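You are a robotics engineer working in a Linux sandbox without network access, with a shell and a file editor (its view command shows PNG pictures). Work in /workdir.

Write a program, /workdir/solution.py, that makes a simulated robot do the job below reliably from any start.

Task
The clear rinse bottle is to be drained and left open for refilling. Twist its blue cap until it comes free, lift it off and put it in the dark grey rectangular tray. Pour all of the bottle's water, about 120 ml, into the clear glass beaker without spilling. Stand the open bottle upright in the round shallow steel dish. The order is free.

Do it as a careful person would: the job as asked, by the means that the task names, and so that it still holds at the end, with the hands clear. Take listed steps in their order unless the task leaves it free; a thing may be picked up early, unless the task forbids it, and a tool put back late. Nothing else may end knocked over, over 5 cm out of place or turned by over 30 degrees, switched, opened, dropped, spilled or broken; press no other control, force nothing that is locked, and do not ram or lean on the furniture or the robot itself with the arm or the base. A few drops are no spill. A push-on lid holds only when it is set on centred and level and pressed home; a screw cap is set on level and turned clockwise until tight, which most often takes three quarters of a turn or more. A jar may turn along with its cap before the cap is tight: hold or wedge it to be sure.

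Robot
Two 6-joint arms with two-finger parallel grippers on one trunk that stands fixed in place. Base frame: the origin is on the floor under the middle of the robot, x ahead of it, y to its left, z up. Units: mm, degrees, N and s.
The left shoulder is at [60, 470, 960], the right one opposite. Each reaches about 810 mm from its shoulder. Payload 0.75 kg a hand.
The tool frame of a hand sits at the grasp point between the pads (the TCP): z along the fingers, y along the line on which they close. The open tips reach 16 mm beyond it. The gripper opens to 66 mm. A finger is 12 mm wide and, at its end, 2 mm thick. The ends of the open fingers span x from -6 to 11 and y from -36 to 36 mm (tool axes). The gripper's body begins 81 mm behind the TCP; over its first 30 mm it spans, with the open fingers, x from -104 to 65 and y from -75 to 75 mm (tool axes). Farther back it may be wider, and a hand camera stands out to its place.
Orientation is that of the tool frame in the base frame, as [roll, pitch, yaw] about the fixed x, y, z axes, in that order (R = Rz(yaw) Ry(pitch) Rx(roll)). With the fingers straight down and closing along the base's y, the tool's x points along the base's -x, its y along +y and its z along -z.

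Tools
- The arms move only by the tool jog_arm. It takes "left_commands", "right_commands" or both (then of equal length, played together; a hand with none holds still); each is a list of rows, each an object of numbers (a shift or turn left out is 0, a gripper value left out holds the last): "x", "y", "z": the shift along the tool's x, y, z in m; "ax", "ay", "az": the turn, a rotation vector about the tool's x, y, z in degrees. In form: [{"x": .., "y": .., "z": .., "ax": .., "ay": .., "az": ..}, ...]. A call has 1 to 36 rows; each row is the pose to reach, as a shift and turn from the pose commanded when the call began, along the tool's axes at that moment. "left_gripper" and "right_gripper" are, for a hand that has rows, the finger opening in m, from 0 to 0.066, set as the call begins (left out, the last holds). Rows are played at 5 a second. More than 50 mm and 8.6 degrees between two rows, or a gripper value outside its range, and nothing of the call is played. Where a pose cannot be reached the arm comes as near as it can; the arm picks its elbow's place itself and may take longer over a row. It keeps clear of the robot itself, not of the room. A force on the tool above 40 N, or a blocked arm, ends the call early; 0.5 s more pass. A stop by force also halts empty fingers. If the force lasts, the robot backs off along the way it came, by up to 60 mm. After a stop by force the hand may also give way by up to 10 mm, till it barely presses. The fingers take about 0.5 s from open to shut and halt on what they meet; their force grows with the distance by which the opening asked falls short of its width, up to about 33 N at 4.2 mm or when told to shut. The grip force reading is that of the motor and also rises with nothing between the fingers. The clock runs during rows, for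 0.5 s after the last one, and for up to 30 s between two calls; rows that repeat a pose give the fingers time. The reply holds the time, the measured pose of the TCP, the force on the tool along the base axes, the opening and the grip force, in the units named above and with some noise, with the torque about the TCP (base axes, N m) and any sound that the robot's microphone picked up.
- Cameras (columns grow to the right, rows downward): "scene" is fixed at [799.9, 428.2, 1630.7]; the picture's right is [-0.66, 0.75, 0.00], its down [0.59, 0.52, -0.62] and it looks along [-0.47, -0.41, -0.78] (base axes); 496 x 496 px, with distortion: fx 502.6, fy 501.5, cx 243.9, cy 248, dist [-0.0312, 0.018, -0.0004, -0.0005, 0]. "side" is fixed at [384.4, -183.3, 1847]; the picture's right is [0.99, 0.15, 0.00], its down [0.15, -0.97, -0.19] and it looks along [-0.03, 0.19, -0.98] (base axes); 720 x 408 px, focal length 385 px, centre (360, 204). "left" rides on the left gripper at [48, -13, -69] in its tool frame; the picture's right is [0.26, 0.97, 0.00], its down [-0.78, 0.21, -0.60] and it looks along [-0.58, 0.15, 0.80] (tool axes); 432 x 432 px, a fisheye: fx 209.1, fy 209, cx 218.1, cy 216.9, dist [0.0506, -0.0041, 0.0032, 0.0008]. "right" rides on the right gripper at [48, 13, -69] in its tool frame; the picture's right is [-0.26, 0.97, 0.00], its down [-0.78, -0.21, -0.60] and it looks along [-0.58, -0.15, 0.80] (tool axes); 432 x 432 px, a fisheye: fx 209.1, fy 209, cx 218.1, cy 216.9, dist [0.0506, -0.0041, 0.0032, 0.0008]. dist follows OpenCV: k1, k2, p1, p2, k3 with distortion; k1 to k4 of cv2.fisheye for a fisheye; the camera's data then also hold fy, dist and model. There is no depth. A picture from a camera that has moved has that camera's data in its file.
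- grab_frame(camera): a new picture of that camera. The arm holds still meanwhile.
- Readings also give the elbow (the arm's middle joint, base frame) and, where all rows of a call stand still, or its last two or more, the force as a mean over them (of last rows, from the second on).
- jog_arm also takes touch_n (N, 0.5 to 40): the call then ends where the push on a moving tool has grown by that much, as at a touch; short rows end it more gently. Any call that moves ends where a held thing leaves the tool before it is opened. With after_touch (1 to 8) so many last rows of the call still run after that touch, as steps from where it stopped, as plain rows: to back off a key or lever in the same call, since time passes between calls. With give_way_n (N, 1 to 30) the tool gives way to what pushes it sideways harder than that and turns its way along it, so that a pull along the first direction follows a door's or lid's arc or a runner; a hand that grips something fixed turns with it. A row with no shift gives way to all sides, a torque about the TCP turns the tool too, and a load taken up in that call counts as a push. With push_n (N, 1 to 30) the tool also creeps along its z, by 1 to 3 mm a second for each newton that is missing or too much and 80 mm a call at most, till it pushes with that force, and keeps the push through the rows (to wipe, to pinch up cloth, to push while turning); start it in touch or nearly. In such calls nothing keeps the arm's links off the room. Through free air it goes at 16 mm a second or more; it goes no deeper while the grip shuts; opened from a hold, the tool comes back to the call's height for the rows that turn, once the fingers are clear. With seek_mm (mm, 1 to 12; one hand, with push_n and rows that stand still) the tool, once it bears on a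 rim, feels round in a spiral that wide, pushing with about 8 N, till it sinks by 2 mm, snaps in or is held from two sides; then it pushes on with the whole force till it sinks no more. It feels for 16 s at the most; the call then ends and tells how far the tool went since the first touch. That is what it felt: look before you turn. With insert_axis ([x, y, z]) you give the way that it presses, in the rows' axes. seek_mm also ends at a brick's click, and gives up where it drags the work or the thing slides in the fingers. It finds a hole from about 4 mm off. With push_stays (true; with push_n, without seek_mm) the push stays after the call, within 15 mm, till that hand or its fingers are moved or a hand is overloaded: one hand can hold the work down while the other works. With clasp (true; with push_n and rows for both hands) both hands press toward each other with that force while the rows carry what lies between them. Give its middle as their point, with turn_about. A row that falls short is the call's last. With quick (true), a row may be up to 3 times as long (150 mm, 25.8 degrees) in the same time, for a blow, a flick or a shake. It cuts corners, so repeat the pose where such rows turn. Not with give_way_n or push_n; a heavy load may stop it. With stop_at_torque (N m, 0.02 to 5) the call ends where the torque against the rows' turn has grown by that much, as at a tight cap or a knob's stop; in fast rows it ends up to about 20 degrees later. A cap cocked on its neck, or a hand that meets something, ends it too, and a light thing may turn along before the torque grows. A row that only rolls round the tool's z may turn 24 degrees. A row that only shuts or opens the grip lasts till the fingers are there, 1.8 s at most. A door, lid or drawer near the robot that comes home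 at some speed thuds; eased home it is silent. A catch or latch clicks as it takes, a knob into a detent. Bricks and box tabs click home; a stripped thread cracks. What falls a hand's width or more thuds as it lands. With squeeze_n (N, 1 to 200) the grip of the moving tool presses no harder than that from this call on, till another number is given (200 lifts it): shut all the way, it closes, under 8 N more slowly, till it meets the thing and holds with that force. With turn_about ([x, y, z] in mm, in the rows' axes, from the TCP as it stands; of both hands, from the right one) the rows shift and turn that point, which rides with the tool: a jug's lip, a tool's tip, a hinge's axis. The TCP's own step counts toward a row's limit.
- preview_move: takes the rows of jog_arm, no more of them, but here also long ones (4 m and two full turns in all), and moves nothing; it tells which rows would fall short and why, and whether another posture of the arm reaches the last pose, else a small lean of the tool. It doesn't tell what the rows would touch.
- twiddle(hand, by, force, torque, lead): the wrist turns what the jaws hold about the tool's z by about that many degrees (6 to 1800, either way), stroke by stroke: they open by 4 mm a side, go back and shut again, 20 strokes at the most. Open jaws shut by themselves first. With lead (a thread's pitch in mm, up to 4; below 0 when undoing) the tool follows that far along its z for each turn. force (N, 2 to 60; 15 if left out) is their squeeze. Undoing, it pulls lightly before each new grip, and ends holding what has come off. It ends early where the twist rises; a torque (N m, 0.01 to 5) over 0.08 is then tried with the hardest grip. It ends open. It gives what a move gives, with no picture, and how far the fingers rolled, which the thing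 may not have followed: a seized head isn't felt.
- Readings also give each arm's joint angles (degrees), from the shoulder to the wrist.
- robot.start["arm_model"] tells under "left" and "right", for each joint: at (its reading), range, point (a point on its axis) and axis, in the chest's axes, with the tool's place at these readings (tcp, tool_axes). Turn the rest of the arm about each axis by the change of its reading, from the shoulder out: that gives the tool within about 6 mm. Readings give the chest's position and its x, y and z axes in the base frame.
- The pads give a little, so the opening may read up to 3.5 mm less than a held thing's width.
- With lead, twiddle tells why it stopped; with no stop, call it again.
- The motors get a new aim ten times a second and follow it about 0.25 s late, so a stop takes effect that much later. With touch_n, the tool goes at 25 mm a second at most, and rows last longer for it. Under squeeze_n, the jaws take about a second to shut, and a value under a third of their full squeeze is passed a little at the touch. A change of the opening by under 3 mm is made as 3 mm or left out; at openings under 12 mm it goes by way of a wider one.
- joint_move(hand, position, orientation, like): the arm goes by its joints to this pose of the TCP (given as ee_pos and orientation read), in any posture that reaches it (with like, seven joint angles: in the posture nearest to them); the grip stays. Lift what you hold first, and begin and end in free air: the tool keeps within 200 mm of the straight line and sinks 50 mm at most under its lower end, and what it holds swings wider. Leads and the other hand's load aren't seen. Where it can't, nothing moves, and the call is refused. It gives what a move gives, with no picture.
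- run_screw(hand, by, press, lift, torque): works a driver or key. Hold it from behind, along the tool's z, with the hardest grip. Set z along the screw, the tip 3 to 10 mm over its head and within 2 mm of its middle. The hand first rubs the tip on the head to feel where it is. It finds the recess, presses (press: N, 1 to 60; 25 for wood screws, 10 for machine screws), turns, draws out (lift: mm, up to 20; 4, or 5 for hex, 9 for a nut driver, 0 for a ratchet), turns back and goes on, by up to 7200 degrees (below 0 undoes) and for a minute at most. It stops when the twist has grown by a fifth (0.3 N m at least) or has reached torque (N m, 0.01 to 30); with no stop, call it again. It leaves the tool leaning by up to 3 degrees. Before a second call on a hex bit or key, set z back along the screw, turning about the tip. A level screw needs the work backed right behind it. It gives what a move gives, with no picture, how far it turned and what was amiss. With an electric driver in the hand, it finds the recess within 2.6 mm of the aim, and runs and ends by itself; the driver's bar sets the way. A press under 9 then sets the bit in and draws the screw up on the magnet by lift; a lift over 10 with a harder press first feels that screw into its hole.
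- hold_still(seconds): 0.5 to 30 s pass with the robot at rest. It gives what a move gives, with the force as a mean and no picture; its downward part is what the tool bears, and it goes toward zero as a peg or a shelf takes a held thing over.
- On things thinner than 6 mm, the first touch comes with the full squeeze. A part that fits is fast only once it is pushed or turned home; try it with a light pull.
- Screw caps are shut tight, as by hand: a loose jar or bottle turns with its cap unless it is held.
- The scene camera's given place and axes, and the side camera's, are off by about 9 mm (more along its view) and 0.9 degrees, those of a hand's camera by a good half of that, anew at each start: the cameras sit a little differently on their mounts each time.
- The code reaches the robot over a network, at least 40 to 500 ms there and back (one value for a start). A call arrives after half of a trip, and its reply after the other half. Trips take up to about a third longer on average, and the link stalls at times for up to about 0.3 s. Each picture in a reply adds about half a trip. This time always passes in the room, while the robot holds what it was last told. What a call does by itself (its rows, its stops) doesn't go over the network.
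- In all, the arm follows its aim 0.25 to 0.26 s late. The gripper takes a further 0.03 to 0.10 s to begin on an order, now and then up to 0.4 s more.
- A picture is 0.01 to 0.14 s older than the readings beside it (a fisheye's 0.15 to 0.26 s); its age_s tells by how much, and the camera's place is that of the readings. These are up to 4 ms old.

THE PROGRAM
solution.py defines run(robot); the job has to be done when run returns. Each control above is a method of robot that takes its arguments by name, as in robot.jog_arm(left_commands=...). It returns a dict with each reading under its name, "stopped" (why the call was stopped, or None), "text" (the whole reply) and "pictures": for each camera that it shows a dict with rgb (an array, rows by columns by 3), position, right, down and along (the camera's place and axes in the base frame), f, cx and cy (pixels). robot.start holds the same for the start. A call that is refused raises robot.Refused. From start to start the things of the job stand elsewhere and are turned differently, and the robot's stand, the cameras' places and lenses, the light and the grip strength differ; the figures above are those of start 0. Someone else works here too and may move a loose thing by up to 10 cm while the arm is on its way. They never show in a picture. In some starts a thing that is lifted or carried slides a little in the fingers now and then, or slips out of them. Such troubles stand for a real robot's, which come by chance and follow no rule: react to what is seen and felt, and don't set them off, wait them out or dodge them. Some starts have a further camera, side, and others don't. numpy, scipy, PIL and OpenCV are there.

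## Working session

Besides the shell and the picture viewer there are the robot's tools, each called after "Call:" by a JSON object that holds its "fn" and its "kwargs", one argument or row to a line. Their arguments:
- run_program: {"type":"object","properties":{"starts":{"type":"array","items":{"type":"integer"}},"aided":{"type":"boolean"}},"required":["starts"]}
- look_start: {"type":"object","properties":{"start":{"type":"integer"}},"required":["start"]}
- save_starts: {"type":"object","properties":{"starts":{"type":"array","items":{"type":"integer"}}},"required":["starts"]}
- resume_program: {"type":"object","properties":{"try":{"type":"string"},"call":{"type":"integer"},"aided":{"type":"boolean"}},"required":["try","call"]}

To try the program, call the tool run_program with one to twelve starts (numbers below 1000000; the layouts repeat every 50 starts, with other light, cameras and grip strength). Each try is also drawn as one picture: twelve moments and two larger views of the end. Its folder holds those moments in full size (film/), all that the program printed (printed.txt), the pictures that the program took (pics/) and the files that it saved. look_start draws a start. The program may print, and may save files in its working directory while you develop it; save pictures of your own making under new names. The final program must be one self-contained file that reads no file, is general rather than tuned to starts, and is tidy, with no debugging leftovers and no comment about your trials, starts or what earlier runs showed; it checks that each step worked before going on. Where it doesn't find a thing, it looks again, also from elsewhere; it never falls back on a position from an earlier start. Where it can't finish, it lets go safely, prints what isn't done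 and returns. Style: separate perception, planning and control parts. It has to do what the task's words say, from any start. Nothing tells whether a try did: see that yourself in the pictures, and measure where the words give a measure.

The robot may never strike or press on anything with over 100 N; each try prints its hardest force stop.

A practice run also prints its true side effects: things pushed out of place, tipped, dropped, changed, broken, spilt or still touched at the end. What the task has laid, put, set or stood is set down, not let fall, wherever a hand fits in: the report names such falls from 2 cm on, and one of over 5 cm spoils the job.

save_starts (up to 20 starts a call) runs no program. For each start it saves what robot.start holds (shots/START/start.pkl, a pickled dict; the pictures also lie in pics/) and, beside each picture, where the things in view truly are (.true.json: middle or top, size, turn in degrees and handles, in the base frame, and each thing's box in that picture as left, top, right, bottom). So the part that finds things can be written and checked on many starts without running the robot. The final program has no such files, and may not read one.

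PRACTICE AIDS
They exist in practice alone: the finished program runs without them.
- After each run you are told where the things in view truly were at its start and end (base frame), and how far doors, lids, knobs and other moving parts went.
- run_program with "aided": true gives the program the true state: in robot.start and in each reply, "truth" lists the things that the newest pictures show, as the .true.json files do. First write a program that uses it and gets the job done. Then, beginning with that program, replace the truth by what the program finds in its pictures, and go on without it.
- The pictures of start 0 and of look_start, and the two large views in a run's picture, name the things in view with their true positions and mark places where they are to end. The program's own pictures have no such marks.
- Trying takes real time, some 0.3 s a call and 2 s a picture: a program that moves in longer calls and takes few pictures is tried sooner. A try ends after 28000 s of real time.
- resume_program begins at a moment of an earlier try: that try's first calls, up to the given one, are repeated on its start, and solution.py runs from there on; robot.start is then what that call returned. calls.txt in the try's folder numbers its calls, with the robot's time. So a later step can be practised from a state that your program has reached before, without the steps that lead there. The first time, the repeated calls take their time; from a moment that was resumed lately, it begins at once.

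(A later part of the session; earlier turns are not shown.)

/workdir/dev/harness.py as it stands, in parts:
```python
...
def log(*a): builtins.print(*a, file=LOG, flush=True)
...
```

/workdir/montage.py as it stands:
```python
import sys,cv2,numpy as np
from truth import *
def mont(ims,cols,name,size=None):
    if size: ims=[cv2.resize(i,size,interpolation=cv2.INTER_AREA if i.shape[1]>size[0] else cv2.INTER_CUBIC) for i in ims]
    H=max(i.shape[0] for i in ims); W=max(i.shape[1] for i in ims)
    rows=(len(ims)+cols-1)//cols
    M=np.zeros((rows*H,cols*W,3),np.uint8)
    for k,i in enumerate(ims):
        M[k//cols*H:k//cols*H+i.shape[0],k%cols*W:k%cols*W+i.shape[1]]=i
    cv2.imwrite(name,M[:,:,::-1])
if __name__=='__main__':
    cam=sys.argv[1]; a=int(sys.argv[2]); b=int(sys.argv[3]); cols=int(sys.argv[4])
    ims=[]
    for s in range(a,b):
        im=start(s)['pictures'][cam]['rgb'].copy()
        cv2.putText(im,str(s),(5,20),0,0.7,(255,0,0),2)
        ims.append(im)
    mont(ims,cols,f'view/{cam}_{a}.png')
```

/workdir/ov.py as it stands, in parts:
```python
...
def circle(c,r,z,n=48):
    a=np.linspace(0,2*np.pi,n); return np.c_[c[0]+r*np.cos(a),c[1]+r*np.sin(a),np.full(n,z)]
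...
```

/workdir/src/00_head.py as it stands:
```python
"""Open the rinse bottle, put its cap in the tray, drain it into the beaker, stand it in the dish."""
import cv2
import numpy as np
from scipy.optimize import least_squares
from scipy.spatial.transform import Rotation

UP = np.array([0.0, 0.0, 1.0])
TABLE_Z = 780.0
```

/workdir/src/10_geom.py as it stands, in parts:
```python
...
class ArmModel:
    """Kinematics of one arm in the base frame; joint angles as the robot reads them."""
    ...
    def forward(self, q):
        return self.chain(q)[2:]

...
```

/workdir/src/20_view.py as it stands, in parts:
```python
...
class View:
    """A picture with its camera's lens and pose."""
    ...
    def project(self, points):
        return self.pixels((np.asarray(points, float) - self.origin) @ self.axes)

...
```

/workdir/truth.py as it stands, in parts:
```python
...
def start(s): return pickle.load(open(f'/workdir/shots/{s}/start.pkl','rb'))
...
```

```bash
cd /workdir; cat src/60_job.py dev/harness.py
```

```text
# --------------------------------------------------------------------------- the job

class Job:
    FULL_KG, EMPTY_KG = 0.2, 0.08

    def __init__(self, robot):
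        self.link = Link(robot)
        self.left, self.right = Arm(self.link, "left"), Arm(self.link, "right")
        self.map = Map([self.left.eye, self.right.eye])
        self.hold = None

    # ---- finding things

    def spot(self, view, shape, reach=120.0):
        """The sighting of a thing in a view, if there is a trustworthy one."""
        low, high = np.array([220.0, -620.0]), np.array([720.0, 620.0])
        low, high = np.maximum(low, view.origin[:2] - 360), np.minimum(high, view.origin[:2] + 360)
        if shape in self.map:
            low, high = self.map[shape][:2] - reach, self.map[shape][:2] + reach
        best, best_rank = None, 0.0
        for sighting in search(shape, view, low, high):
            way = view.origin - sighting.place
            high_by, off_by = self.map.surprise(sighting)
            if shape is BEAKER and CAP in self.map and gap(sighting.place, self.map[CAP]) < 55:
                continue
            if np.linalg.norm(way) > 480 or unit(way)[2] < shape.steepness or high_by > 3.5 or sighting.shown < shape.least:
                continue
            rank = sighting.quality + 0.15 * (off_by < 4.5)
            if rank > max(best_rank, shape.doubt):
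                best, best_rank = sighting, rank
        return best

    def observe(self, arm, *shapes, view=None):
        """Take a picture and put what it shows of these things on the map; returns those that were seen."""
        view, seen = view or arm.look(), []
        for shape in shapes:
            sighting = self.spot(view, shape)
            if sighting:
                self.map.add(sighting)
                view.origin, view.axes = arm.eye.pose(view.reading)
                seen.append(shape)
        return seen

    def look_at(self, arm, shape, distance, dips, veer=0.0, also=()):
        for dip in dips:
            if arm.swing(*viewpoint(arm, self.map[shape], distance, dip, veer)):
                return shape in self.observe(arm, shape, *also)
        return False

    def survey(self):
        left, right = self.left, self.right
        right.swing(np.array([420.0, -330, 1100]), tool_axes(0, 90))
        left.swing(np.array([420.0, 300, 1100]), tool_axes(0, 90))
        self.observe(left, CAP, DISH)
        left.swing(np.array([440.0, 110, 1080]), tool_axes(0, 80))
        self.observe(left, CAP, BEAKER, DISH)
        self.observe(right, TRAY, BEAKER)
        if DISH in self.map:
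            self.look_at(left, DISH, 260, (90, 80))
        else:
            left.swing(np.array([420.0, 300, 1100]), tool_axes(0, 90))
        right.swing(np.array([440.0, -120, 1080]), tool_axes(0, 80))
        self.observe(right, CAP, BEAKER, TRAY)
        for shape in (CAP, BEAKER, DISH, TRAY):
            if shape not in self.map:
                raise Trouble(f"the {shape.name} was not found")
        self.look_at(right, BEAKER, 220, (85, 75, 65, 55), 30, also=(CAP,))
        self.look_at(right, TRAY, 300, (90, 80), -30, also=(BEAKER,))
        self.look_at(left, CAP, 220, (80, 70, 60, 50), 20, also=(BEAKER,))

    # ---- the bottle

    def take_bottle(self):
        left = self.left
        left.swing(*side_grasp(left, self.map[CAP], 90, 130, 25))
        self.observe(left, CAP)
        left.settle(*side_grasp(left, self.map[CAP], 70, 75, 12))
        self.observe(left, CAP)
        left.settle(*side_grasp(left, self.map[CAP], 45, 45))
        self.observe(left, CAP)
        cap = self.map[CAP]
        past = GRIP_DEPTH * np.cos(np.radians(GRIP_DIP))
        left.settle(*side_grasp(left, cap, -past, 5), step=12)
        left.glide(*side_grasp(left, cap, -past, TABLE_Z + GRIP_HEIGHT - cap[2] - past * np.tan(np.radians(GRIP_DIP))), step=6)
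        width = left.grip(0)
        if not 55 < width < 65.5:
            raise Trouble("the bottle is not between the fingers")
        p, R = left.pose
        centred = cap - R[:, 1] * ((cap - p) @ R[:, 1])
        self.hold = Hold((p, R), at_height(centred, TABLE_Z + BOTTLE_HEIGHT))
        self.map.forget(CAP)
        left.load = self.FULL_KG
        left.glide(p + UP * (CARRY_Z - TABLE_Z), step=12)
        tell()

    # ---- the cap

    def cap_on_bottle(self):
        mouth, axis = self.hold.placed(self.left.pose)
        return mouth - CAP_BELOW_MOUTH * axis, axis

    def over_cap(self, height):
        cap, axis = self.cap_on_bottle()
        R = tool_axes(self.left.heading_to(cap) + 180, 90)
        R = swing_onto(UP, axis) @ R
        return cap + axis * height - 2 * R[:, 0], R

    def unscrew(self):
        left, right = self.left, self.right
        left.settle(*self.hold.upright(left, np.array([380.0, -130, CARRY_Z])), step=20, within=4)
        right.swing(*self.over_cap(80))
        for height in (45, 45):
            view = right.look()
            cap, axis = self.cap_on_bottle()
            seen = Sighting(CAP, view, cap, swing_onto(UP, axis), (16, 10, 6, 3, 2))
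            log("cap in hand", seen.place, "moved", seen.place - cap, seen.quality, seen.shown, seen.axes[:, 2] * 57); tell()
            if seen.quality > 0.7:
                self.hold = Hold(left.pose, seen.place + CAP_BELOW_MOUTH * axis, axis)
            right.settle(*self.over_cap(height))
        right.settle(*self.over_cap(14), step=8)
        for stroke in range(8):
            if stroke:
                right.grip(58)
            p, R = self.over_cap(14 + min(5.0, 0.8 * stroke))
            right.glide(p, R @ turn(UP, 35), spin=7.5)
            log("cap width", right.grip(0))
            q = right.joints
            q[6] -= 70 * right.model.sign[6]
            right.play(right.thread([q], spin=7.5), learn=False)
        tell()
        before = left.pose[0]
        right.glide(right.pose[0] + UP * 12, step=3, learn=False)
        log("left moved", left.pose[0] - before)
        p, R = right.pose
        right.glide(p + UP * 45, step=10)
        right.look(); tell()

    def held_cap_view(self):
        right = self.right
        view = right.look()
        p, R = right.pose
        cap = Sighting(CAP, view, p + R @ [2, 0, 12], swing_onto(UP, -R[:, 2]), (16, 10, 6, 3, 2))
        log("cap in right", (cap.place - p) @ R, cap.quality, cap.shown); tell("cap")
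        for z in (-13, 0, 13):
            view.hide(cap.place + arc(CAP.radius + 1, z, step=30) @ cap.axes.T)
        return view, (cap.place - p) @ R

    def lower(self, arm, p, R):
        """Let a held thing down to where it should rest at tool place p, and on till the arm feels it stand."""
        arm.settle(p + UP * 8, R, step=10)
        for depth in np.arange(4.0, -13, -3):
            stopped = arm.glide(p + UP * depth, R, learn=False)
            if stopped or arm.pose[0][2] - p[2] - depth > 2.5:
                return True
        return False

    def stow_cap(self):
        right = self.right
        tray = self.map[TRAY]
        R = tool_axes(right.heading_to(tray), 90)
        right.glide(at_height(tray, right.pose[0][2]), R)
        for z in (980, 880):
            right.glide(at_height(self.map[TRAY], z), R)
            view, held = self.held_cap_view()
            self.observe(right, TRAY, view=view)
        spot = at_height(self.map[TRAY], TABLE_Z + 4 + CAP.height / 2)
        log("lowered", self.lower(right, spot - R @ held, R))
        right.grip(58)
        right.glide(at_height(right.pose[0], 950), R, step=15)
        right.grip(66)
        self.observe(right, TRAY); tell("cap", "cap tray")

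    # ---- the water

    def pour(self):
        left, right = self.left, self.right
        self.look_at(right, BEAKER, 270, (50, 40))

        def tip(rolls, spin):
            poses = [pouring_pose(left, self.hold, self.map[BEAKER], roll) for roll in rolls]
            r = left.play(left.thread(left.postures(poses), 12, spin))
            log("tip", rolls[-1], left.pose[0] - poses[-1][0], "mouth", self.hold.placed(left.pose)[0] - self.map[BEAKER])
            return r

        left.settle(*pouring_pose(left, self.hold, self.map[BEAKER], 0), step=15, within=5)
        tip(range(0, 61, 5), 4)
        self.observe(right, BEAKER); tell("lab bottle", "lab beaker")
        for a in range(60, 135, 15):
            tip(range(a, a + 16, 5), 1.2)
            right.look(); tell("lab bottle")
        self.link.call("hold_still", seconds=3)
        right.look()
        left.load = self.EMPTY_KG
        tip(range(135, -1, -5), 5)

    def stand_bottle(self):
        left, right = self.left, self.right
        dish = self.map[DISH]
        left.glide(*self.hold.upright(left, at_height(dish, CARRY_Z)))
        left.settle(*self.hold.upright(left, at_height(dish, DISH.z + 25)))
        self.look_at(right, DISH, 420, (45, 35, 25)); left.look(); self.link.call("grab_frame", camera="scene")
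        log("lowered", self.lower(left, *self.hold.upright(left, at_height(self.map[DISH], TABLE_Z + 3))))
        right.look(); tell("lab bottle", "steel parts dish")
        left.grip(66)
        left.load = 0.0
        p, R = left.pose
        left.glide(p + UP * 90, R, step=8)
        right.look(); tell("lab bottle", "steel parts dish")


def run(robot):
    job = Job(robot)
    job.survey()
    job.take_bottle()
    job.unscrew()
    job.stow_cap()
    job.pour()
    job.stand_bottle()


# ---- DEV HARNESS
import pickle, builtins, traceback
np.set_printoptions(precision=1, suppress=True, linewidth=220)
LOG = open("log.txt", "w")
def log(*a): builtins.print(*a, file=LOG, flush=True)
TRUTH, SHOTS, MOVES, COUNT = {}, [], [], [0]
TN = {'cap': 'cap', 'beaker': 'lab beaker', 'dish': 'steel parts dish', 'tray': 'cap tray'}
def tell(*names):
    for n in names or ("lab bottle", "cap"):
        if n in TRUTH: t = TRUTH[n]; log("   truth", n, t["centre"], "yaw", t["yaw"], "tilt", t["tilt"])
def _note(r):
    for t in r.get("truth", []) or []:
        if "centre" in t: TRUTH[t["name"]] = t
_call = Link.call
def _logged(self, name, **kw):
    try: r = _call(self, name, **kw)
    except Exception as e:
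        log("REFUSED", name, e); raise
    COUNT[0] += 1; _note(r); s = ""
    for h in ("left", "right"):
        if (kw.get("hand") == h or h + "_commands" in kw) and h + "_ee_pos" in r:
            s += f" {h[0]} n{len(kw.get(h + '_commands', []))} p{r[h+'_ee_pos']} q{r[h+'_joint angles']} F{r[h+'_contact_force']} w{r[h+'_width']} g{r[h+'_finger_force']}".replace(", ", " ")
    extra = [l for l in r["text"].split("\n") if not l.startswith(("left_", "right_", "chest", "time_s", "left joints", "right joints", "taken"))]
    if name == "grab_frame":
        SHOTS.append(dict(cam=kw["camera"], pic=r["pictures"][kw["camera"]], n=COUNT[0], read={k: v for k, v in self.readings.items() if k.startswith(("left_", "right_"))}, truth=dict(TRUTH))); extra = []
    log("#", COUNT[0], name, kw.get("camera", ""), r.get("time_s", ""), s, ("NOTE " + str(extra)) if extra else "")
    return r
Link.call = _logged
_send = Arm.send
def _sent(self, aims, **kw):
    before, aim0 = self.reading, self.aim
    r = _send(self, aims, **kw); MOVES.append(dict(load=self.load, arm=self.name, before=before, aim0=aim0, aims=np.array(aims), after=self.reading, stop=r, w=self.width)); return r
Arm.send = _sent
_glide = Arm.glide
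def _glided(self, p, R=None, *a, **kw):
    r = _glide(self, p, R, *a, **kw); log("     miss", self.pose[0] - p, "" if R is None else to_rotvec(self.pose[1] @ R.T), "at", self.pose[0]); return r
Arm.glide = _glided
_look = Arm.look
def _looked(self):
    v = _look(self); SHOTS[-1].update(origin=v.origin, axes=v.axes, errors=self.eye.errors.copy(), mount=self.eye.mount); return v
Arm.look = _looked
_add = Map.add
def _added(self, s):
    sur = self.surprise(s); n = len(self.places); _add(self, s); t = TRUTH.get(TN[s.shape.name])
    log("  seen", s.shape.name, s.place, f"q{s.quality:.2f} shown{s.shown:.2f} sur {sur[0]:.1f} {sur[1]:.1f}", "NEW" if len(self.places) > n else "", "->", self[s.shape], "err", "" if t is None else self[s.shape][:2] - t["centre"][:2])
Map.add = _added
_run = run
def run(robot):
    _note(robot.start)
    try: _run(robot)
    except Exception: log('CRASH', traceback.format_exc().replace('\n', ' | ')[-700:]); builtins.print(traceback.format_exc()[-120:])
    finally: pickle.dump(dict(start={k: v for k, v in robot.start.items() if k != "pictures"}, shots=SHOTS, moves=MOVES), open("shots.pkl", "wb"))
```

```bash
cd /workdir; cat > lg.sh <<'EOF'
#!/bin/bash
# lg.sh RUN [width]
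grep -v "^# \|  miss " runs/$1*/log.txt | sed 's/  */ /g' | cut -c1-${2:-200}; grep NOTE runs/$1*/log.txt | grep -v "NOTE \['stops so far[^,]*'\]" | sed 's/ p\[.*NOTE/ /' | cut -c1-250 | head -${3:-12}
EOF
cat runs/010*/log.txt | sed 's/  */ /g' | cut -c1-230 | tail -120; cat shw.py truth.py geo.py | head -120
```

```text
# 61 jog_arm 127.2 r n3 p[376.0 -129.1 1051.9] q[47.2 22.8 0.0 59.8 -0.3 98.5 -36.7] F[-3.4 -3.4 0.6] w45.8 g32.7 
cap width 45.8
# 62 jog_arm 131.3 r n17 p[376.1 -129.0 1052.2] q[47.2 22.8 0.0 59.8 -0.2 98.4 -106.8] F[0.8 1.3 0.3] w45.5 g33.0 
# 63 jog_arm 132.7 r n3 p[376.4 -129.2 1052.4] q[47.2 22.8 0.0 59.8 -0.2 98.4 -106.8] F[-0.4 1.5 -0.3] w57.5 g0.1 
# 64 jog_arm 136.7 r n17 p[377.1 -129.0 1050.4] q[47.2 23.1 0.0 59.7 -0.4 98.4 -36.8] F[-1.3 -1.6 -4.2] w57.5 g0.1 
 miss [ 1. -0.4 -1.2] [-0.2 -0.1 -0.2] at [ 381.6 -131.6 1056.5]
# 65 jog_arm 138.1 r n3 p[376.9 -128.8 1050.7] q[47.2 23.1 0.0 59.7 -0.3 98.4 -36.8] F[-0.5 -1.4 1.0] w45.8 g32.7 
cap width 45.8
# 66 jog_arm 142.1 r n17 p[376.6 -128.7 1051.1] q[47.3 23.0 0.0 59.7 -0.3 98.5 -107.0] F[-3.8 -4.5 -0.7] w45.8 g33.3 
 truth lab bottle [377.0, -129.0, 973.0] yaw 140.0 tilt 0
 truth cap [377.0, -128.0, 1038.0] yaw -22.0 tilt 1
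# 67 jog_arm 144.8 r n10 p[376.2 -129.5 1063.0] q[47.2 23.1 0.0 57.4 -0.3 100.6 -107.0] F[-6.5 -7.1 -6.4] w45.8 g33.1 
 miss [-0.2 -1.3 -0.9] at [ 380.3 -132.5 1068.4]
left moved [0. 0. 0.]
# 68 jog_arm 147.4 r n10 p[376.8 -129.4 1108.5] q[47.3 26.7 0.0 42.4 -0.5 111.8 -107.2] F[6.0 7.0 5.8] w45.8 g33.0 
 miss [-0.4 -0. 1. ] at [ 379.9 -132.6 1114.4]
# 69 grab_frame right 
 truth lab bottle [376.0, -129.0, 973.0] yaw 140.0 tilt 0
 truth cap [377.0, -128.0, 1096.0] yaw -21.0 tilt 0
# 70 jog_arm 152.0 r n19 p[354.1 -255.5 1110.0] q[36.2 2.4 0.0 77.5 0.0 101.0 -52.8] F[13.3 10.1 9.3] w45.8 g33.3 
# 71 jog_arm 156.4 r n19 p[330.4 -395.8 1109.6] q[15.1 -13.9 0.0 95.5 0.3 99.0 -0.3] F[8.0 2.3 7.7] w45.8 g32.8 
 miss [0.4 1. 0.1] [ 0.1 -0.3 -0.1] at [ 331.8 -398.9 1114.5]
# 72 jog_arm 159.5 r n12 p[327.2 -397.9 975.9] q[14.9 -12.4 0.0 119.9 0.3 73.4 -0.6] F[1.7 -1.0 1.1] w45.8 g33.1 
 miss [-0.8 -0.3 0.6] [ 0. 0. -0.] at [ 330.6 -400.2 980.6]
# 73 grab_frame right 
cap in right [ 0.9 -0.4 13.1] 0.9926374280774916 0.6271186440677966
 truth cap [326.0, -398.0, 963.0] yaw -160.0 tilt 0
 seen tray [ 327.6 -406.4 813.7] q0.61 shown0.72 sur 1.9 2.8 -> [ 329. -400.9 805.3] err [ 2. -6.9]
# 74 jog_arm 162.9 r n10 p[324.8 -398.6 875.4] q[14.9 -3.3 0.0 132.0 0.3 51.9 -1.0] F[5.5 1.1 -0.7] w45.8 g33.2 
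 miss [ 0.2 0.5 -0.1] [ 0. -0. 0.3] at [ 329.2 -400.5 879.9]
# 75 grab_frame right 
cap in right [ 1. -0.4 13.2] 0.967023076237859 0.6271186440677966
 truth cap [324.0, -398.0, 863.0] yaw -160.0 tilt 0
 seen tray [ 333.3 -394. 809. ] q1.00 shown0.61 sur 1.2 2.4 -> [ 331.3 -399.1 805.3] err [ 4.3 -5.1]
# 76 jog_arm 166.7 r n12 p[328.3 -396.3 815.6] q[15.5 6.9 0.0 134.7 -0.3 39.2 0.3] F[1.8 0.2 -0.3] w45.8 g33.3 
 miss [1.4 0.6 1. ] [-0.1 -0.2 -0.1] at [ 333.6 -397.8 819.1]
# 77 jog_arm 168.3 r n5 p[327.0 -396.7 814.5] q[15.5 6.9 0.0 135.1 -0.3 38.9 0.3] F[3.7 1.5 -0.5] w45.8 g33.1 
 miss [-0.5 0.1 -0.3] [-0.2 -0.1 -0.1] at [ 331.7 -398.3 817.8]
# 78 jog_arm 169.9 r n5 p[327.2 -397.0 810.6] q[15.1 7.7 0.0 135.1 0.3 38.3 -0.5] F[0.5 -1.0 -2.8] w45.5 g32.8 
 miss [-0.2 -0.5 -0.3] [ 0.2 0.2 -0.2] at [ 331.9 -398.9 813.9]
# 79 jog_arm 171.5 r n5 p[328.5 -396.6 809.7] q[15.1 7.9 0.0 135.1 0.3 37.7 -0.6] F[-0.4 0.8 0.2] w45.5 g33.1 
 miss [ 1.3 -0.1 1.8] [ 0.2 -0.2 -0.1] at [ 333.5 -398.5 812.9]
# 80 jog_arm 173.1 r n5 p[328.9 -396.7 809.5] q[15.1 7.9 0.0 135.2 0.2 37.4 -0.6] F[-1.4 0.3 14.4] w45.5 g32.9 
 miss [ 1.6 -0.3 4.4] [ 0.2 -0.4 -0. ] at [ 333.8 -398.7 812.6]
lowered True
# 81 jog_arm 175.4 r n3 p[328.2 -396.7 809.7] q[15.2 7.9 0.0 135.1 0.3 37.7 -0.6] F[-3.2 -0.8 -2.1] w57.5 g0.1 
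# 82 jog_arm 179.2 r n16 p[329.1 -395.9 944.3] q[15.5 -9.6 0.0 123.6 -0.1 67.1 0.0] F[-7.7 -1.0 -4.9] w57.5 g0.1 
 miss [-1.2 0.2 -2.2] [-0.1 0.1 -0. ] at [ 332.2 -397.8 947.8]
# 83 jog_arm 181.0 r n3 p[329.2 -395.9 944.3] q[15.5 -9.6 0.0 123.5 -0.1 67.1 0.0] F[2.0 0.9 2.2] w65.5 g0.1 
# 84 grab_frame right 
 seen tray [ 333.7 -396.9 806.9] q0.93 shown0.91 sur 0.5 1.5 -> [ 332.4 -397.7 805.3] err [ 5.4 -3.7]
 truth cap [328.0, -396.0, 797.0] yaw -160.0 tilt 0
 truth cap tray [327.0, -394.0, 792.0] yaw 84.0 tilt 0
# 85 joint_move 182.9 r n0 p[339.0 -238.1 1018.2] q[39.7 -20.1 0.0 126.9 0.1 35.4 -0.6] F[11.0 7.8 1.4] w65.5 g0.0 
# 86 grab_frame right 
 seen beaker [ 435.5 -157. 881.9] q0.70 shown1.00 sur 1.7 3.2 -> [ 431.9 -162.5 875.1] err [ 2.9 -3.5]
# 87 jog_arm 186.4 l n12 p[477.4 -154.3 960.9] q[56.3 51.7 0.0 58.1 1.8 -9.2 -4.2] F[3.1 -4.2 -4.7] w61.4 g33.0 
 miss [1.1 0.5 2.6] [-0.2 -0.2 -0.1] at [ 466.6 -162.2 966.1]
# 88 jog_arm 192.1 l n25 p[512.3 -133.8 913.3] q[53.3 57.0 0.0 56.9 2.8 -12.9 -65.0] F[0.8 -1.8 -5.7] w61.4 g32.8 
tip 60 [ 0.6 -1. -2.7] mouth [14.7 9.1 75.5]
# 89 grab_frame right 
 seen beaker [ 432.8 -166.4 873.3] q0.83 shown1.00 sur 0.5 2.5 -> [ 433.1 -162.7 874.9] err [ 4.1 -3.7]
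 truth lab bottle [496.0, -117.0, 914.0] yaw 129.0 tilt 59
 truth lab beaker [429.0, -159.0, 827.0] yaw 46.0 tilt 0
# 90 jog_arm 197.6 l n22 p[514.8 -135.2 919.9] q[53.3 57.0 0.0 55.7 4.3 -11.9 -81.4] F[3.8 -4.4 -5.7] w61.4 g32.9 
tip 75 [ 0.5 -0.3 -0.7] mouth [11.2 7.1 68.2]
# 91 grab_frame right 
 truth lab bottle [501.0, -117.0, 924.0] yaw 123.0 tilt 74
# 92 jog_arm 199.3 l n23 p[513.9 -135.1 919.0] q[53.3 57.0 0.0 55.9 3.1 -12.0 -80.1] F[-6.2 7.8 -0.1] w61.4 g32.9 NOTE ['stops so far: 1, the hardest at 40 N', 'stopped in row 5 (left hand): the force on the tool passed its limit 
tip 90 [0.5 3.8 7.6] mouth [10.2 7.2 67.1]
# 93 grab_frame right 
 truth lab bottle [500.0, -117.0, 922.0] yaw 123.0 tilt 73
# 94 jog_arm 203.9 l n19 p[513.6 -141.8 933.0] q[53.6 57.2 0.0 53.8 3.7 -11.8 -98.5] F[-17.8 22.0 1.6] w61.4 g32.5 NOTE ['stops so far: 1, the hardest at 40 N']
# 95 jog_arm 208.3 l n19 p[509.5 -147.9 941.9] q[54.1 57.1 0.0 52.6 1.9 -11.2 -109.4] F[15.4 -20.3 -8.5] w61.2 g33.2 NOTE ['stops so far: 1, the hardest at 40 N']
tip 105 [-0.3 -2.1 21.5] mouth [ 3.3 0.2 59.5]
# 96 grab_frame right 
 truth lab bottle [496.0, -131.0, 952.0] yaw 111.0 tilt 103
# 97 jog_arm 214.0 l n24 p[501.9 -156.5 949.7] q[55.0 56.9 0.0 50.9 4.3 -8.6 -126.8] F[2.5 -4.4 -5.4] w61.2 g32.6 NOTE ['stops so far: 1, the hardest at 40 N']
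tip 120 [-0.2 -1.1 17.7] mouth [ 0. -1.9 54.3]
# 98 grab_frame right 
 truth lab bottle [489.0, -140.0, 964.0] yaw 106.0 tilt 118
# 99 jog_arm 219.6 l n24 p[493.8 -166.1 959.3] q[55.8 57.0 0.0 48.8 3.7 -6.5 -141.2] F[-10.6 13.1 -3.8] w61.2 g33.0 NOTE ['stops so far: 1, the hardest at 40 N']
tip 135 [ 2.5 0.3 18.2] mouth [-0.4 -3. 52.2]
# 100 grab_frame right 
 truth lab bottle [479.0, -151.0, 977.0] yaw 102.0 tilt 132
# 101 hold_still 223.6 NOTE ['stops so far: 1, the hardest at 40 N']
# 102 grab_frame right 
# 103 jog_arm 228.4 l n22 p[514.9 -135.1 909.0] q[53.3 58.0 0.0 55.4 3.5 -11.6 -84.4] F[-9.4 10.3 1.2] w61.2 g32.5 NOTE ['stops so far: 2, the hardest at 40 N', 'stopped in row 20 (left hand): the force on the tool passed its limi
tip 0 [ 37.8 19.1 -49.5] mouth [ 9.8 7. 53.3]
# 104 jog_arm 229.6 l n23 p[514.8 -126.3 894.2] q[52.9 57.9 0.0 58.3 4.0 -13.9 -83.7] F[-13.1 15.8 -0.1] w61.2 g32.8 NOTE ['stops so far: 3, the hardest at 40 N', 'stopped in row 3 (left hand): the force on the tool passed its lim
 miss [ 19.4 -418.6 -75.1] [ 61.5 -47.5 -39.3] at [ 505.3 -135. 899.2]
# 105 jog_arm 231.0 l n22 p[515.2 -119.7 885.7] q[52.6 57.7 0.0 60.5 3.6 -16.2 -81.8] F[-13.6 17.0 1.0] w61.2 g32.5 NOTE ['stops so far: 4, the hardest at 40 N', 'stopped in row 4 (left hand): the force on the tool passed its limi
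 miss [ 19.4 -412.5 -29.5] [ 60.2 -46.6 -38.8] at [ 505.3 -128.9 891.9]
# 106 joint_move 232.8 r n0 p[340.9 60.3 1053.4] q[62.0 20.3 0.0 74.8 0.2 39.8 -1.1] F[-8.3 -15.9 -5.5] w65.5 g0.2 NOTE ['stops so far: 4, the hardest at 40 N']
# 107 grab_frame right 
# 108 grab_frame left 
# 109 grab_frame scene 
# 110 jog_arm 239.8 l n29 p[505.0 101.8 877.8] q[42.2 38.3 0.0 112.4 9.0 -55.4 -43.7] F[10.4 -10.2 -15.3] w61.2 g32.8 NOTE ['stops so far: 4, the hardest at 40 N']
# 111 jog_arm 246.3 l n29 p[489.9 292.3 865.2] q[23.5 29.7 0.0 137.2 2.6 -67.0 -4.3] F[5.0 -5.3 -9.5] w61.2 g32.5 NOTE ['stops so far: 4, the hardest at 40 N']
 miss [-1.1 -6.9 3.2] [-1.2 -0.4 -0.6] at [484.8 276.7 868.5]
# 112 jog_arm 248.2 l n6 p[490.7 295.6 862.2] q[22.9 29.7 0.0 137.2 2.2 -66.2 -4.2] F[4.6 -3.6 -4.8] w61.2 g32.7 NOTE ['stops so far: 4, the hardest at 40 N']
 miss [-0. -3.4 0.4] [-0.9 0.3 -0.4] at [485.8 280.2 865.8]
# 113 jog_arm 249.8 l n5 p[491.3 296.7 864.0] q[22.9 29.6 0.0 137.2 2.6 -66.7 -4.2] F[5.7 -0.7 -5.6] w61.2 g33.0 NOTE ['stops so far: 4, the hardest at 40 N']
 miss [ 0.9 -2.5 2.9] [-1.2 -0.2 -0. ] at [486.8 281.2 868.3]
# 114 jog_arm 251.4 l n5 p[490.1 298.0 858.6] q[22.8 30.5 0.0 137.3 2.4 -67.2 -4.4] F[5.9 -0.7 -10.3] w61.2 g33.0 NOTE ['stops so far: 4, the hardest at 40 N']
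 miss [-0.6 -1.6 0.9] [-0.8 0.2 -0.1] at [485.2 282. 862.2]
# 115 jog_arm 253.0 l n5 p[489.7 298.0 857.0] q[22.8 30.9 0.0 137.3 2.6 -67.7 -4.4] F[-1.3 1.4 -2.0] w61.2 g32.9 NOTE ['stops so far: 4, the hardest at 40 N']
 miss [-0.7 -0.9 2.4] [-0.9 0.1 0.1] at [485.1 282.8 860.7]
# 116 jog_arm 254.6 l n5 p[489.2 298.2 854.1] q[23.0 31.6 0.0 137.3 2.9 -68.6 -4.6] F[-3.5 3.0 -5.9] w61.2 g32.2 NOTE ['stops so far: 4, the hardest at 40 N']
 miss [-1.6 -1.2 2.8] [-0.9 -0.1 0.1] at [484.2 282.5 858.1]
lowered True
# 117 grab_frame right 
 truth lab bottle [458.0, 294.0, 848.0] yaw 178.0 tilt 0
 truth steel parts dish [432.0, 397.0, 801.0] yaw -13.0 tilt 0
# 118 jog_arm 256.2 l n3 p[489.2 298.1 853.2] q[23.0 31.6 0.0 137.2 2.9 -68.3 -4.6] F[-3.1 1.0 -6.0] w66.0 g0.1 NOTE ['stops so far: 4, the hardest at 40 N']
# 119 jog_arm 260.6 l n19 p[488.5 297.7 944.0] q[22.9 11.7 0.0 139.1 2.8 -50.5 -4.2] F[4.3 0.1 -2.7] w66.0 g0.1 NOTE ['stops so far: 4, the hardest at 40 N']
 miss [-0.6 0.9 0.8] [-0.4 -0.1 0.1] at [484. 283.2 948.3]
# 120 grab_frame right 
 truth lab bottle [458.0, 293.0, 848.0] yaw 178.0 tilt 0
 truth steel parts dish [432.0, 397.0, 801.0] yaw -13.0 tilt 0
import sys,glob,pickle,cv2
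from montage import mont
S=pickle.load(open(glob.glob(f'runs/{sys.argv[1]}*/shots.pkl')[0],'rb'))['shots']; cols=int(sys.argv[2]); size=int(sys.argv[3]); ims=[]
for a in sys.argv[4:]:
    a=a.split(':'); s=[s for s in S if s['n']==int(a[0])][0] if int(a[0])>0 else S[int(a[0])]; im=s['pic']['rgb']
    if len(a)>1: x,y,w=map(int,a[1:]); im=im[y:y+w,x:x+w]
    im=cv2.resize(im,(size,size),interpolation=cv2.INTER_CUBIC if size>im.shape[0] else cv2.INTER_AREA).copy(); cv2.putText(im,f"{s['n']} {s['cam']}",(5,20),0,0.6,(255,0,0),2); ims.append(im)
mont(ims,cols,'view/a.png')
import json,glob,pickle,os
import numpy as np
def truth(s):
    out={}
    for f in sorted(glob.glob(f'/workdir/shots/{s}/pics/*.true.json')):
        for t in json.load(open(f))['things']:
            k=t['name']+('_top' if 'top' in t else '')
            out.setdefault(k,t)
    return out
def start(s): return pickle.load(open(f'/workdir/shots/{s}/start.pkl','rb'))
if __name__=='__main__':
  for s in range(60):
    if not os.path.exists(f'shots/{s}'): continue
    t=truth(s); d=start(s)
    print(s,[c for c in d['pictures']][3:], ' | '.join(f"{k[-6:]} {[int(x) for x in v['centre']]} {[int(x) for x in v.get('size',[])]}"+(f" y{v['yaw']:.0f}" if 'tray' in k else '') for k,v in sorted(t.items()) if 'centre' in v))
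from truth import *
import numpy as np
L=np.array([60,470]);R=np.array([60,-470])
rows=[]
for s in range(50):
    t=truth(s)
    g=lambda n:np.array(t[n]['centre'][:2]) if n in t else np.array([np.nan,np.nan])
    b,k,d,y=g('cap'),g('lab beaker'),g('steel parts dish'),g('cap tray')
    n=np.linalg.norm
    # lateral distance of dish from the line shoulder->bottle
    u=(b-L)/n(b-L); v=np.array([-u[1],u[0]])
    rows.append([s,n(b-L),n(k-L),n(k-R),n(d-L),n(y-R),n(k-b),(d-b)@u,(d-b)@v,(k-b)@u,(k-b)@v,n(k-y),n(d-k)])
rows=np.array(rows)
np.set_printoptions(precision=0,suppress=True,linewidth=200)
print('s bL kL kR dL yR kb | dish along, lat | beaker along lat | k-y d-k')
print(rows); print(np.nanmin(rows,0)); print(np.nanmax(rows,0))
```

View /workdir/start0/pics/000_scene.png

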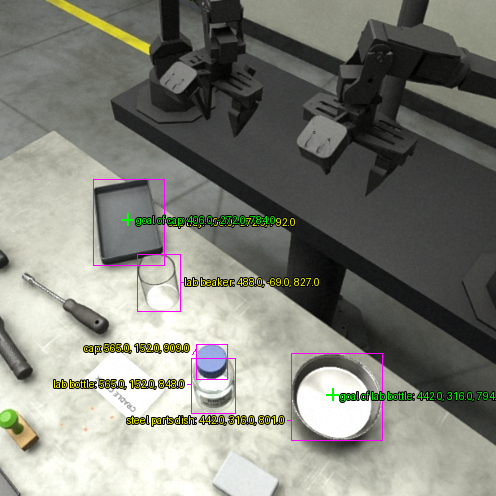

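```bash
cd /workdir; python3 shw.py 010 2 560 107 117 109 120; cat lib.py; python3 - <<'EOF'
import pickle,glob,numpy as np
exec(open('/workdir/src/00_head.py').read()+open('/workdir/src/10_geom.py').read())
st=pickle.load(open('/workdir/shots/0/start.pkl','rb'))
m=ArmModel(st['arm_model']['left'],np.array(st['chest position']))
print(m.upper,np.linalg.norm(m.upper),m.fore,m.hand,m.range,m.sign,m.shoulder)
EOF
```

```text
import glob,pickle,time,sys
for f in sorted(glob.glob('/workdir/src/[0123]*.py')): exec(compile(open(f).read(),f,'exec'))
from montage import mont
np.set_printoptions(precision=1,suppress=True,linewidth=200)
def rpy(r): return Rotation.from_euler('xyz',r,degrees=True).as_matrix()
TN={'cap':'cap','beaker':'lab beaker','dish':'steel parts dish','tray':'cap tray'}
SH=[Cap(),Beaker(),Dish(),Tray()]
def draw(im,s,col=(255,0,0),k=1):
    for c,_,_ in s.shape.edges(s.view,(s.view.origin-s.place)@s.axes):
        for p in (s.view.project(s.place+c@s.axes.T)+.5)*k-.5: cv2.circle(im,tuple(np.round(p*16).astype(int).clip(-9999,99999)),12,col,-1,cv2.LINE_AA,4)
def handview(pic,read,c,mount):
    p,R=np.array(read[c+'_ee_pos']),rpy(read[c+'_orientation'])
    v=View(pic); v.origin,v.axes=p+R@mount[0],R@mount[1]; v.hide_fingers(p,R,read[c+'_width']); return v
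def mountof(pic,read,c): return fit_mount(View(pic),np.array(read[c+'_ee_pos']),rpy(read[c+'_orientation']),read[c+'_width'])
[ 5.95196661e+01 -6.72165762e-03  3.00041429e+02] 305.88796968825045 300.0647263474484 199.8190428967226 [[-175.  175.]
 [-104.   70.]
 [   0.    0.]
 [   2.  178.]
 [-175.  175.]
 [-105.  126.]
 [-175.  175.]] [-1.  0.  0.  1. -1. -1. -1.] [ 60.1 470.  960.1]
```

View /workdir/view/a.png

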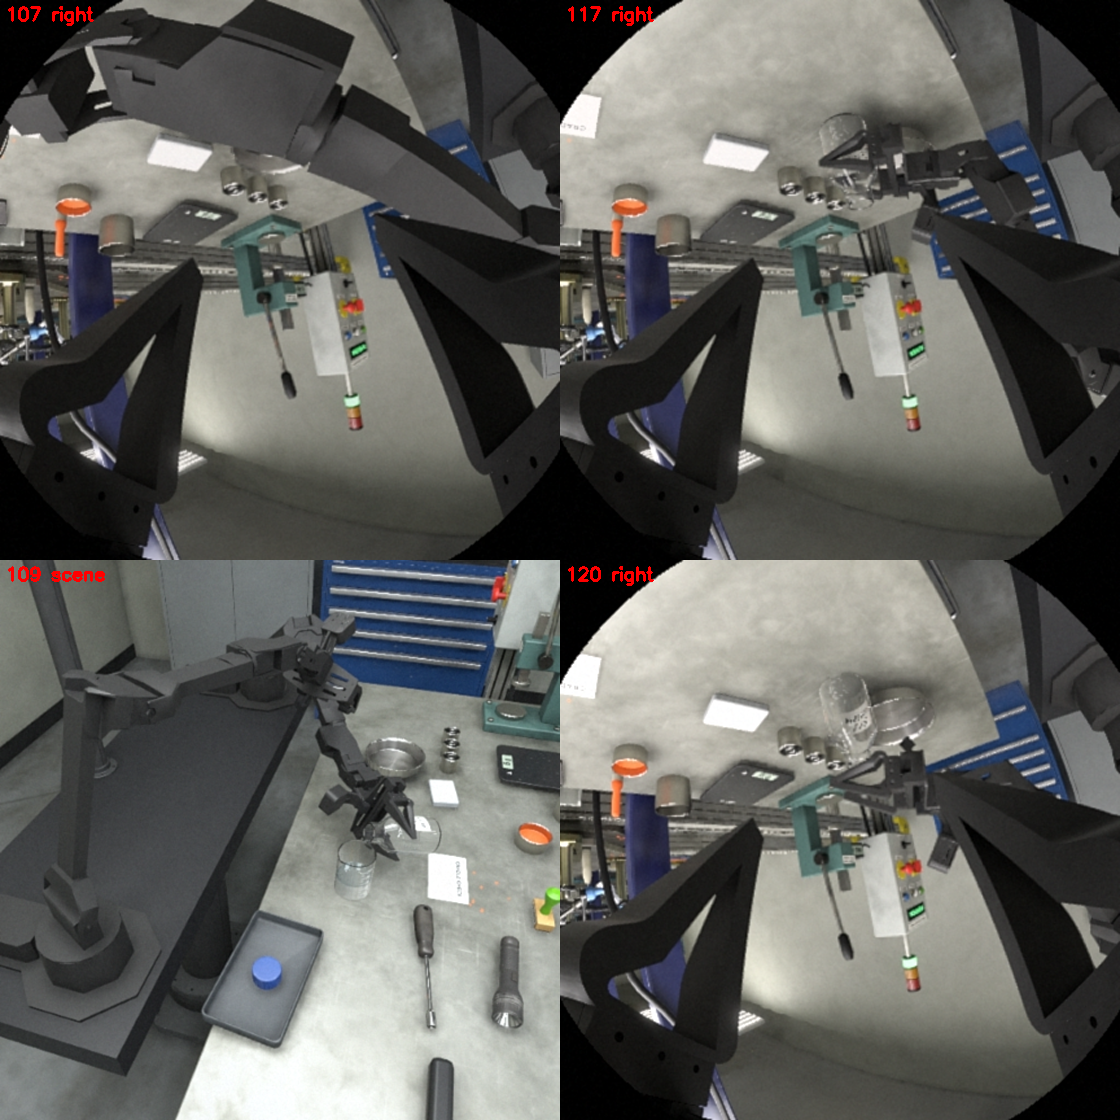

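```bash
cd /workdir; cat > /tmp/z.py <<'EOF'
from lib import *
S=pickle.load(open(glob.glob('runs/010*/shots.pkl')[0],'rb'))
st=S['start']; L=ArmModel(st['arm_model']['left'],np.array(st['chest position']))
errL=[s for s in S['shots'] if s['cam']=='left'][-1]['errors']; mount=[s for s in S['shots'] if s['cam']=='left'][-1]['mount']
print(mount, errL)
ims=[]
for n in (117,120):
    s=[s for s in S['shots'] if s['n']==n][0]
    v=View(s['pic']); v.origin,v.axes=s['origin'],s['axes']
    p,R=L.forward(np.array(s['read']['left_joint angles'])+errL[:7])
    x0,y0,w=190,70 if n==117 else 100,130; k=5
    im=(np.clip(s['pic']['rgb']/255.,0,1)**0.5*255).astype(np.uint8)[y0:y0+w,x0:x0+w]
    im=cv2.resize(im,None,fx=k,fy=k,interpolation=cv2.INTER_CUBIC).copy()
    for pt,c in (([0,0,0],(255,0,0)),(mount[0],(0,255,0)),([65,0,-81],(0,0,255)),([65,0,-111],(0,0,255)),([0,0,-81],(255,255,0)),([0,0,-111],(255,255,0)),([-104,0,-111],(255,0,255)),([0,0,-200],(0,255,255))):
        px=(v.project(p+R@np.array(pt,float))-[x0,y0]+.5)*k
        cv2.circle(im,tuple(px.astype(int)),3,c,-1)
    ims.append(im[::-1,::-1])
mont(ims,2,'view/a.png')
EOF
PYTHONPATH=. python3 /tmp/z.py
```

```text
Traceback (most recent call last):
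  File "/tmp/z.py", line 1, in <module>
    from lib import *
  File "/workdir/lib.py", line 2, in <module>
    for f in sorted(glob.glob('/workdir/src/[0123]*.py')): exec(compile(open(f).read(),f,'exec'))
                                                           ~~~~^^^^^^^^^^^^^^^^^^^^^^^^^^^^^^^^^^
  File "/workdir/src/00_head.py", line 2, in <module>
    import cv2
ModuleNotFoundError: No module named 'cv2'
```

View /workdir/view/a.png

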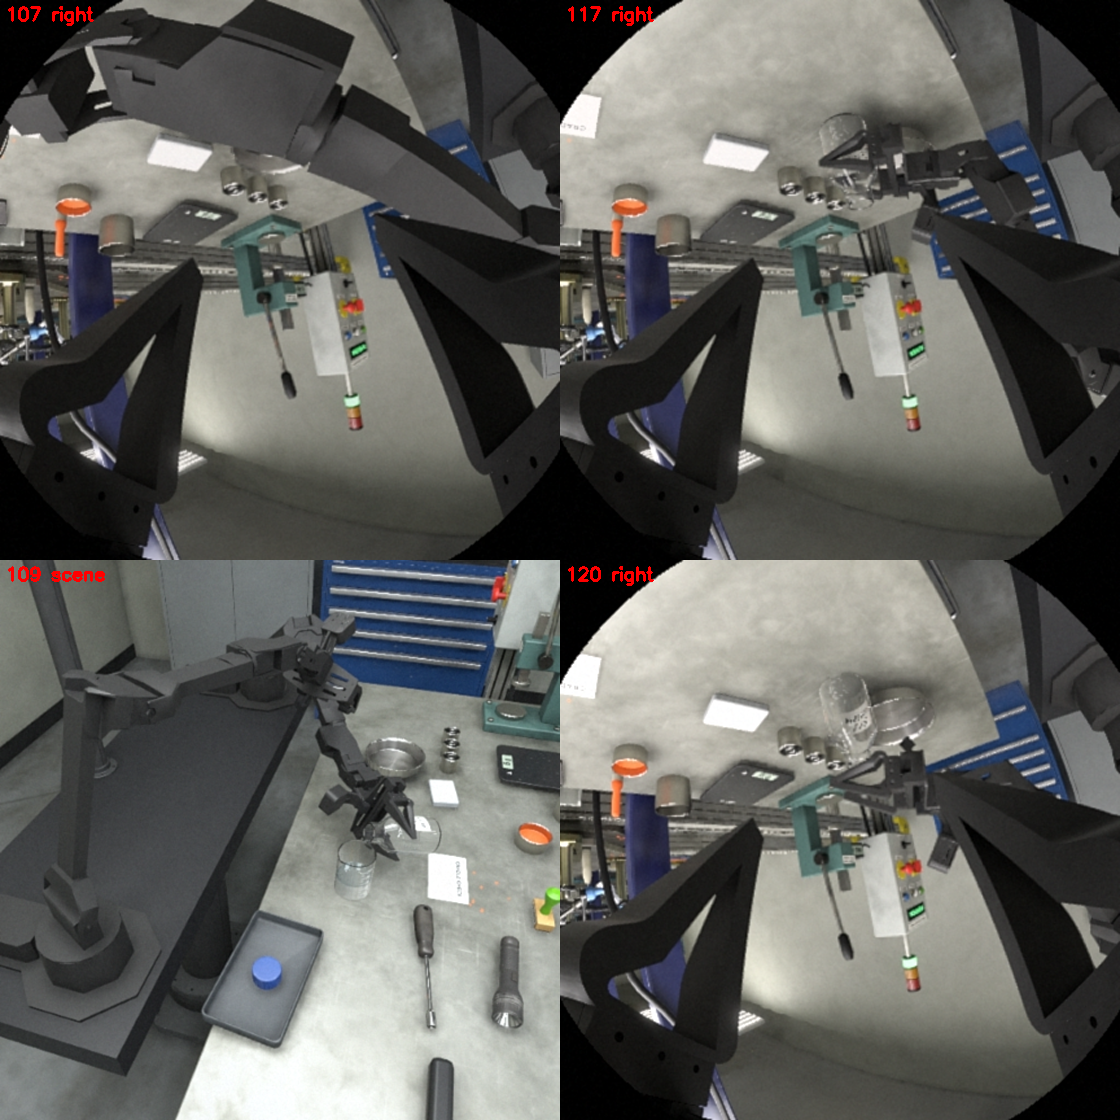

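```bash
cd /workdir; cp /tmp/z.py z.py; python3 z.py
```

```text
[array([ 54.7, -11.6, -72.7]), array([[ 0.3, -0.8, -0.6],
       [ 1. ,  0.2,  0.2],
       [-0. , -0.6,  0.8]])] [ 0.8 -0.1  0.  -0.2 -3.  -0.5  5.2  0.1 -0.2 -0.1 -0.5 -0.1  0.3]
```

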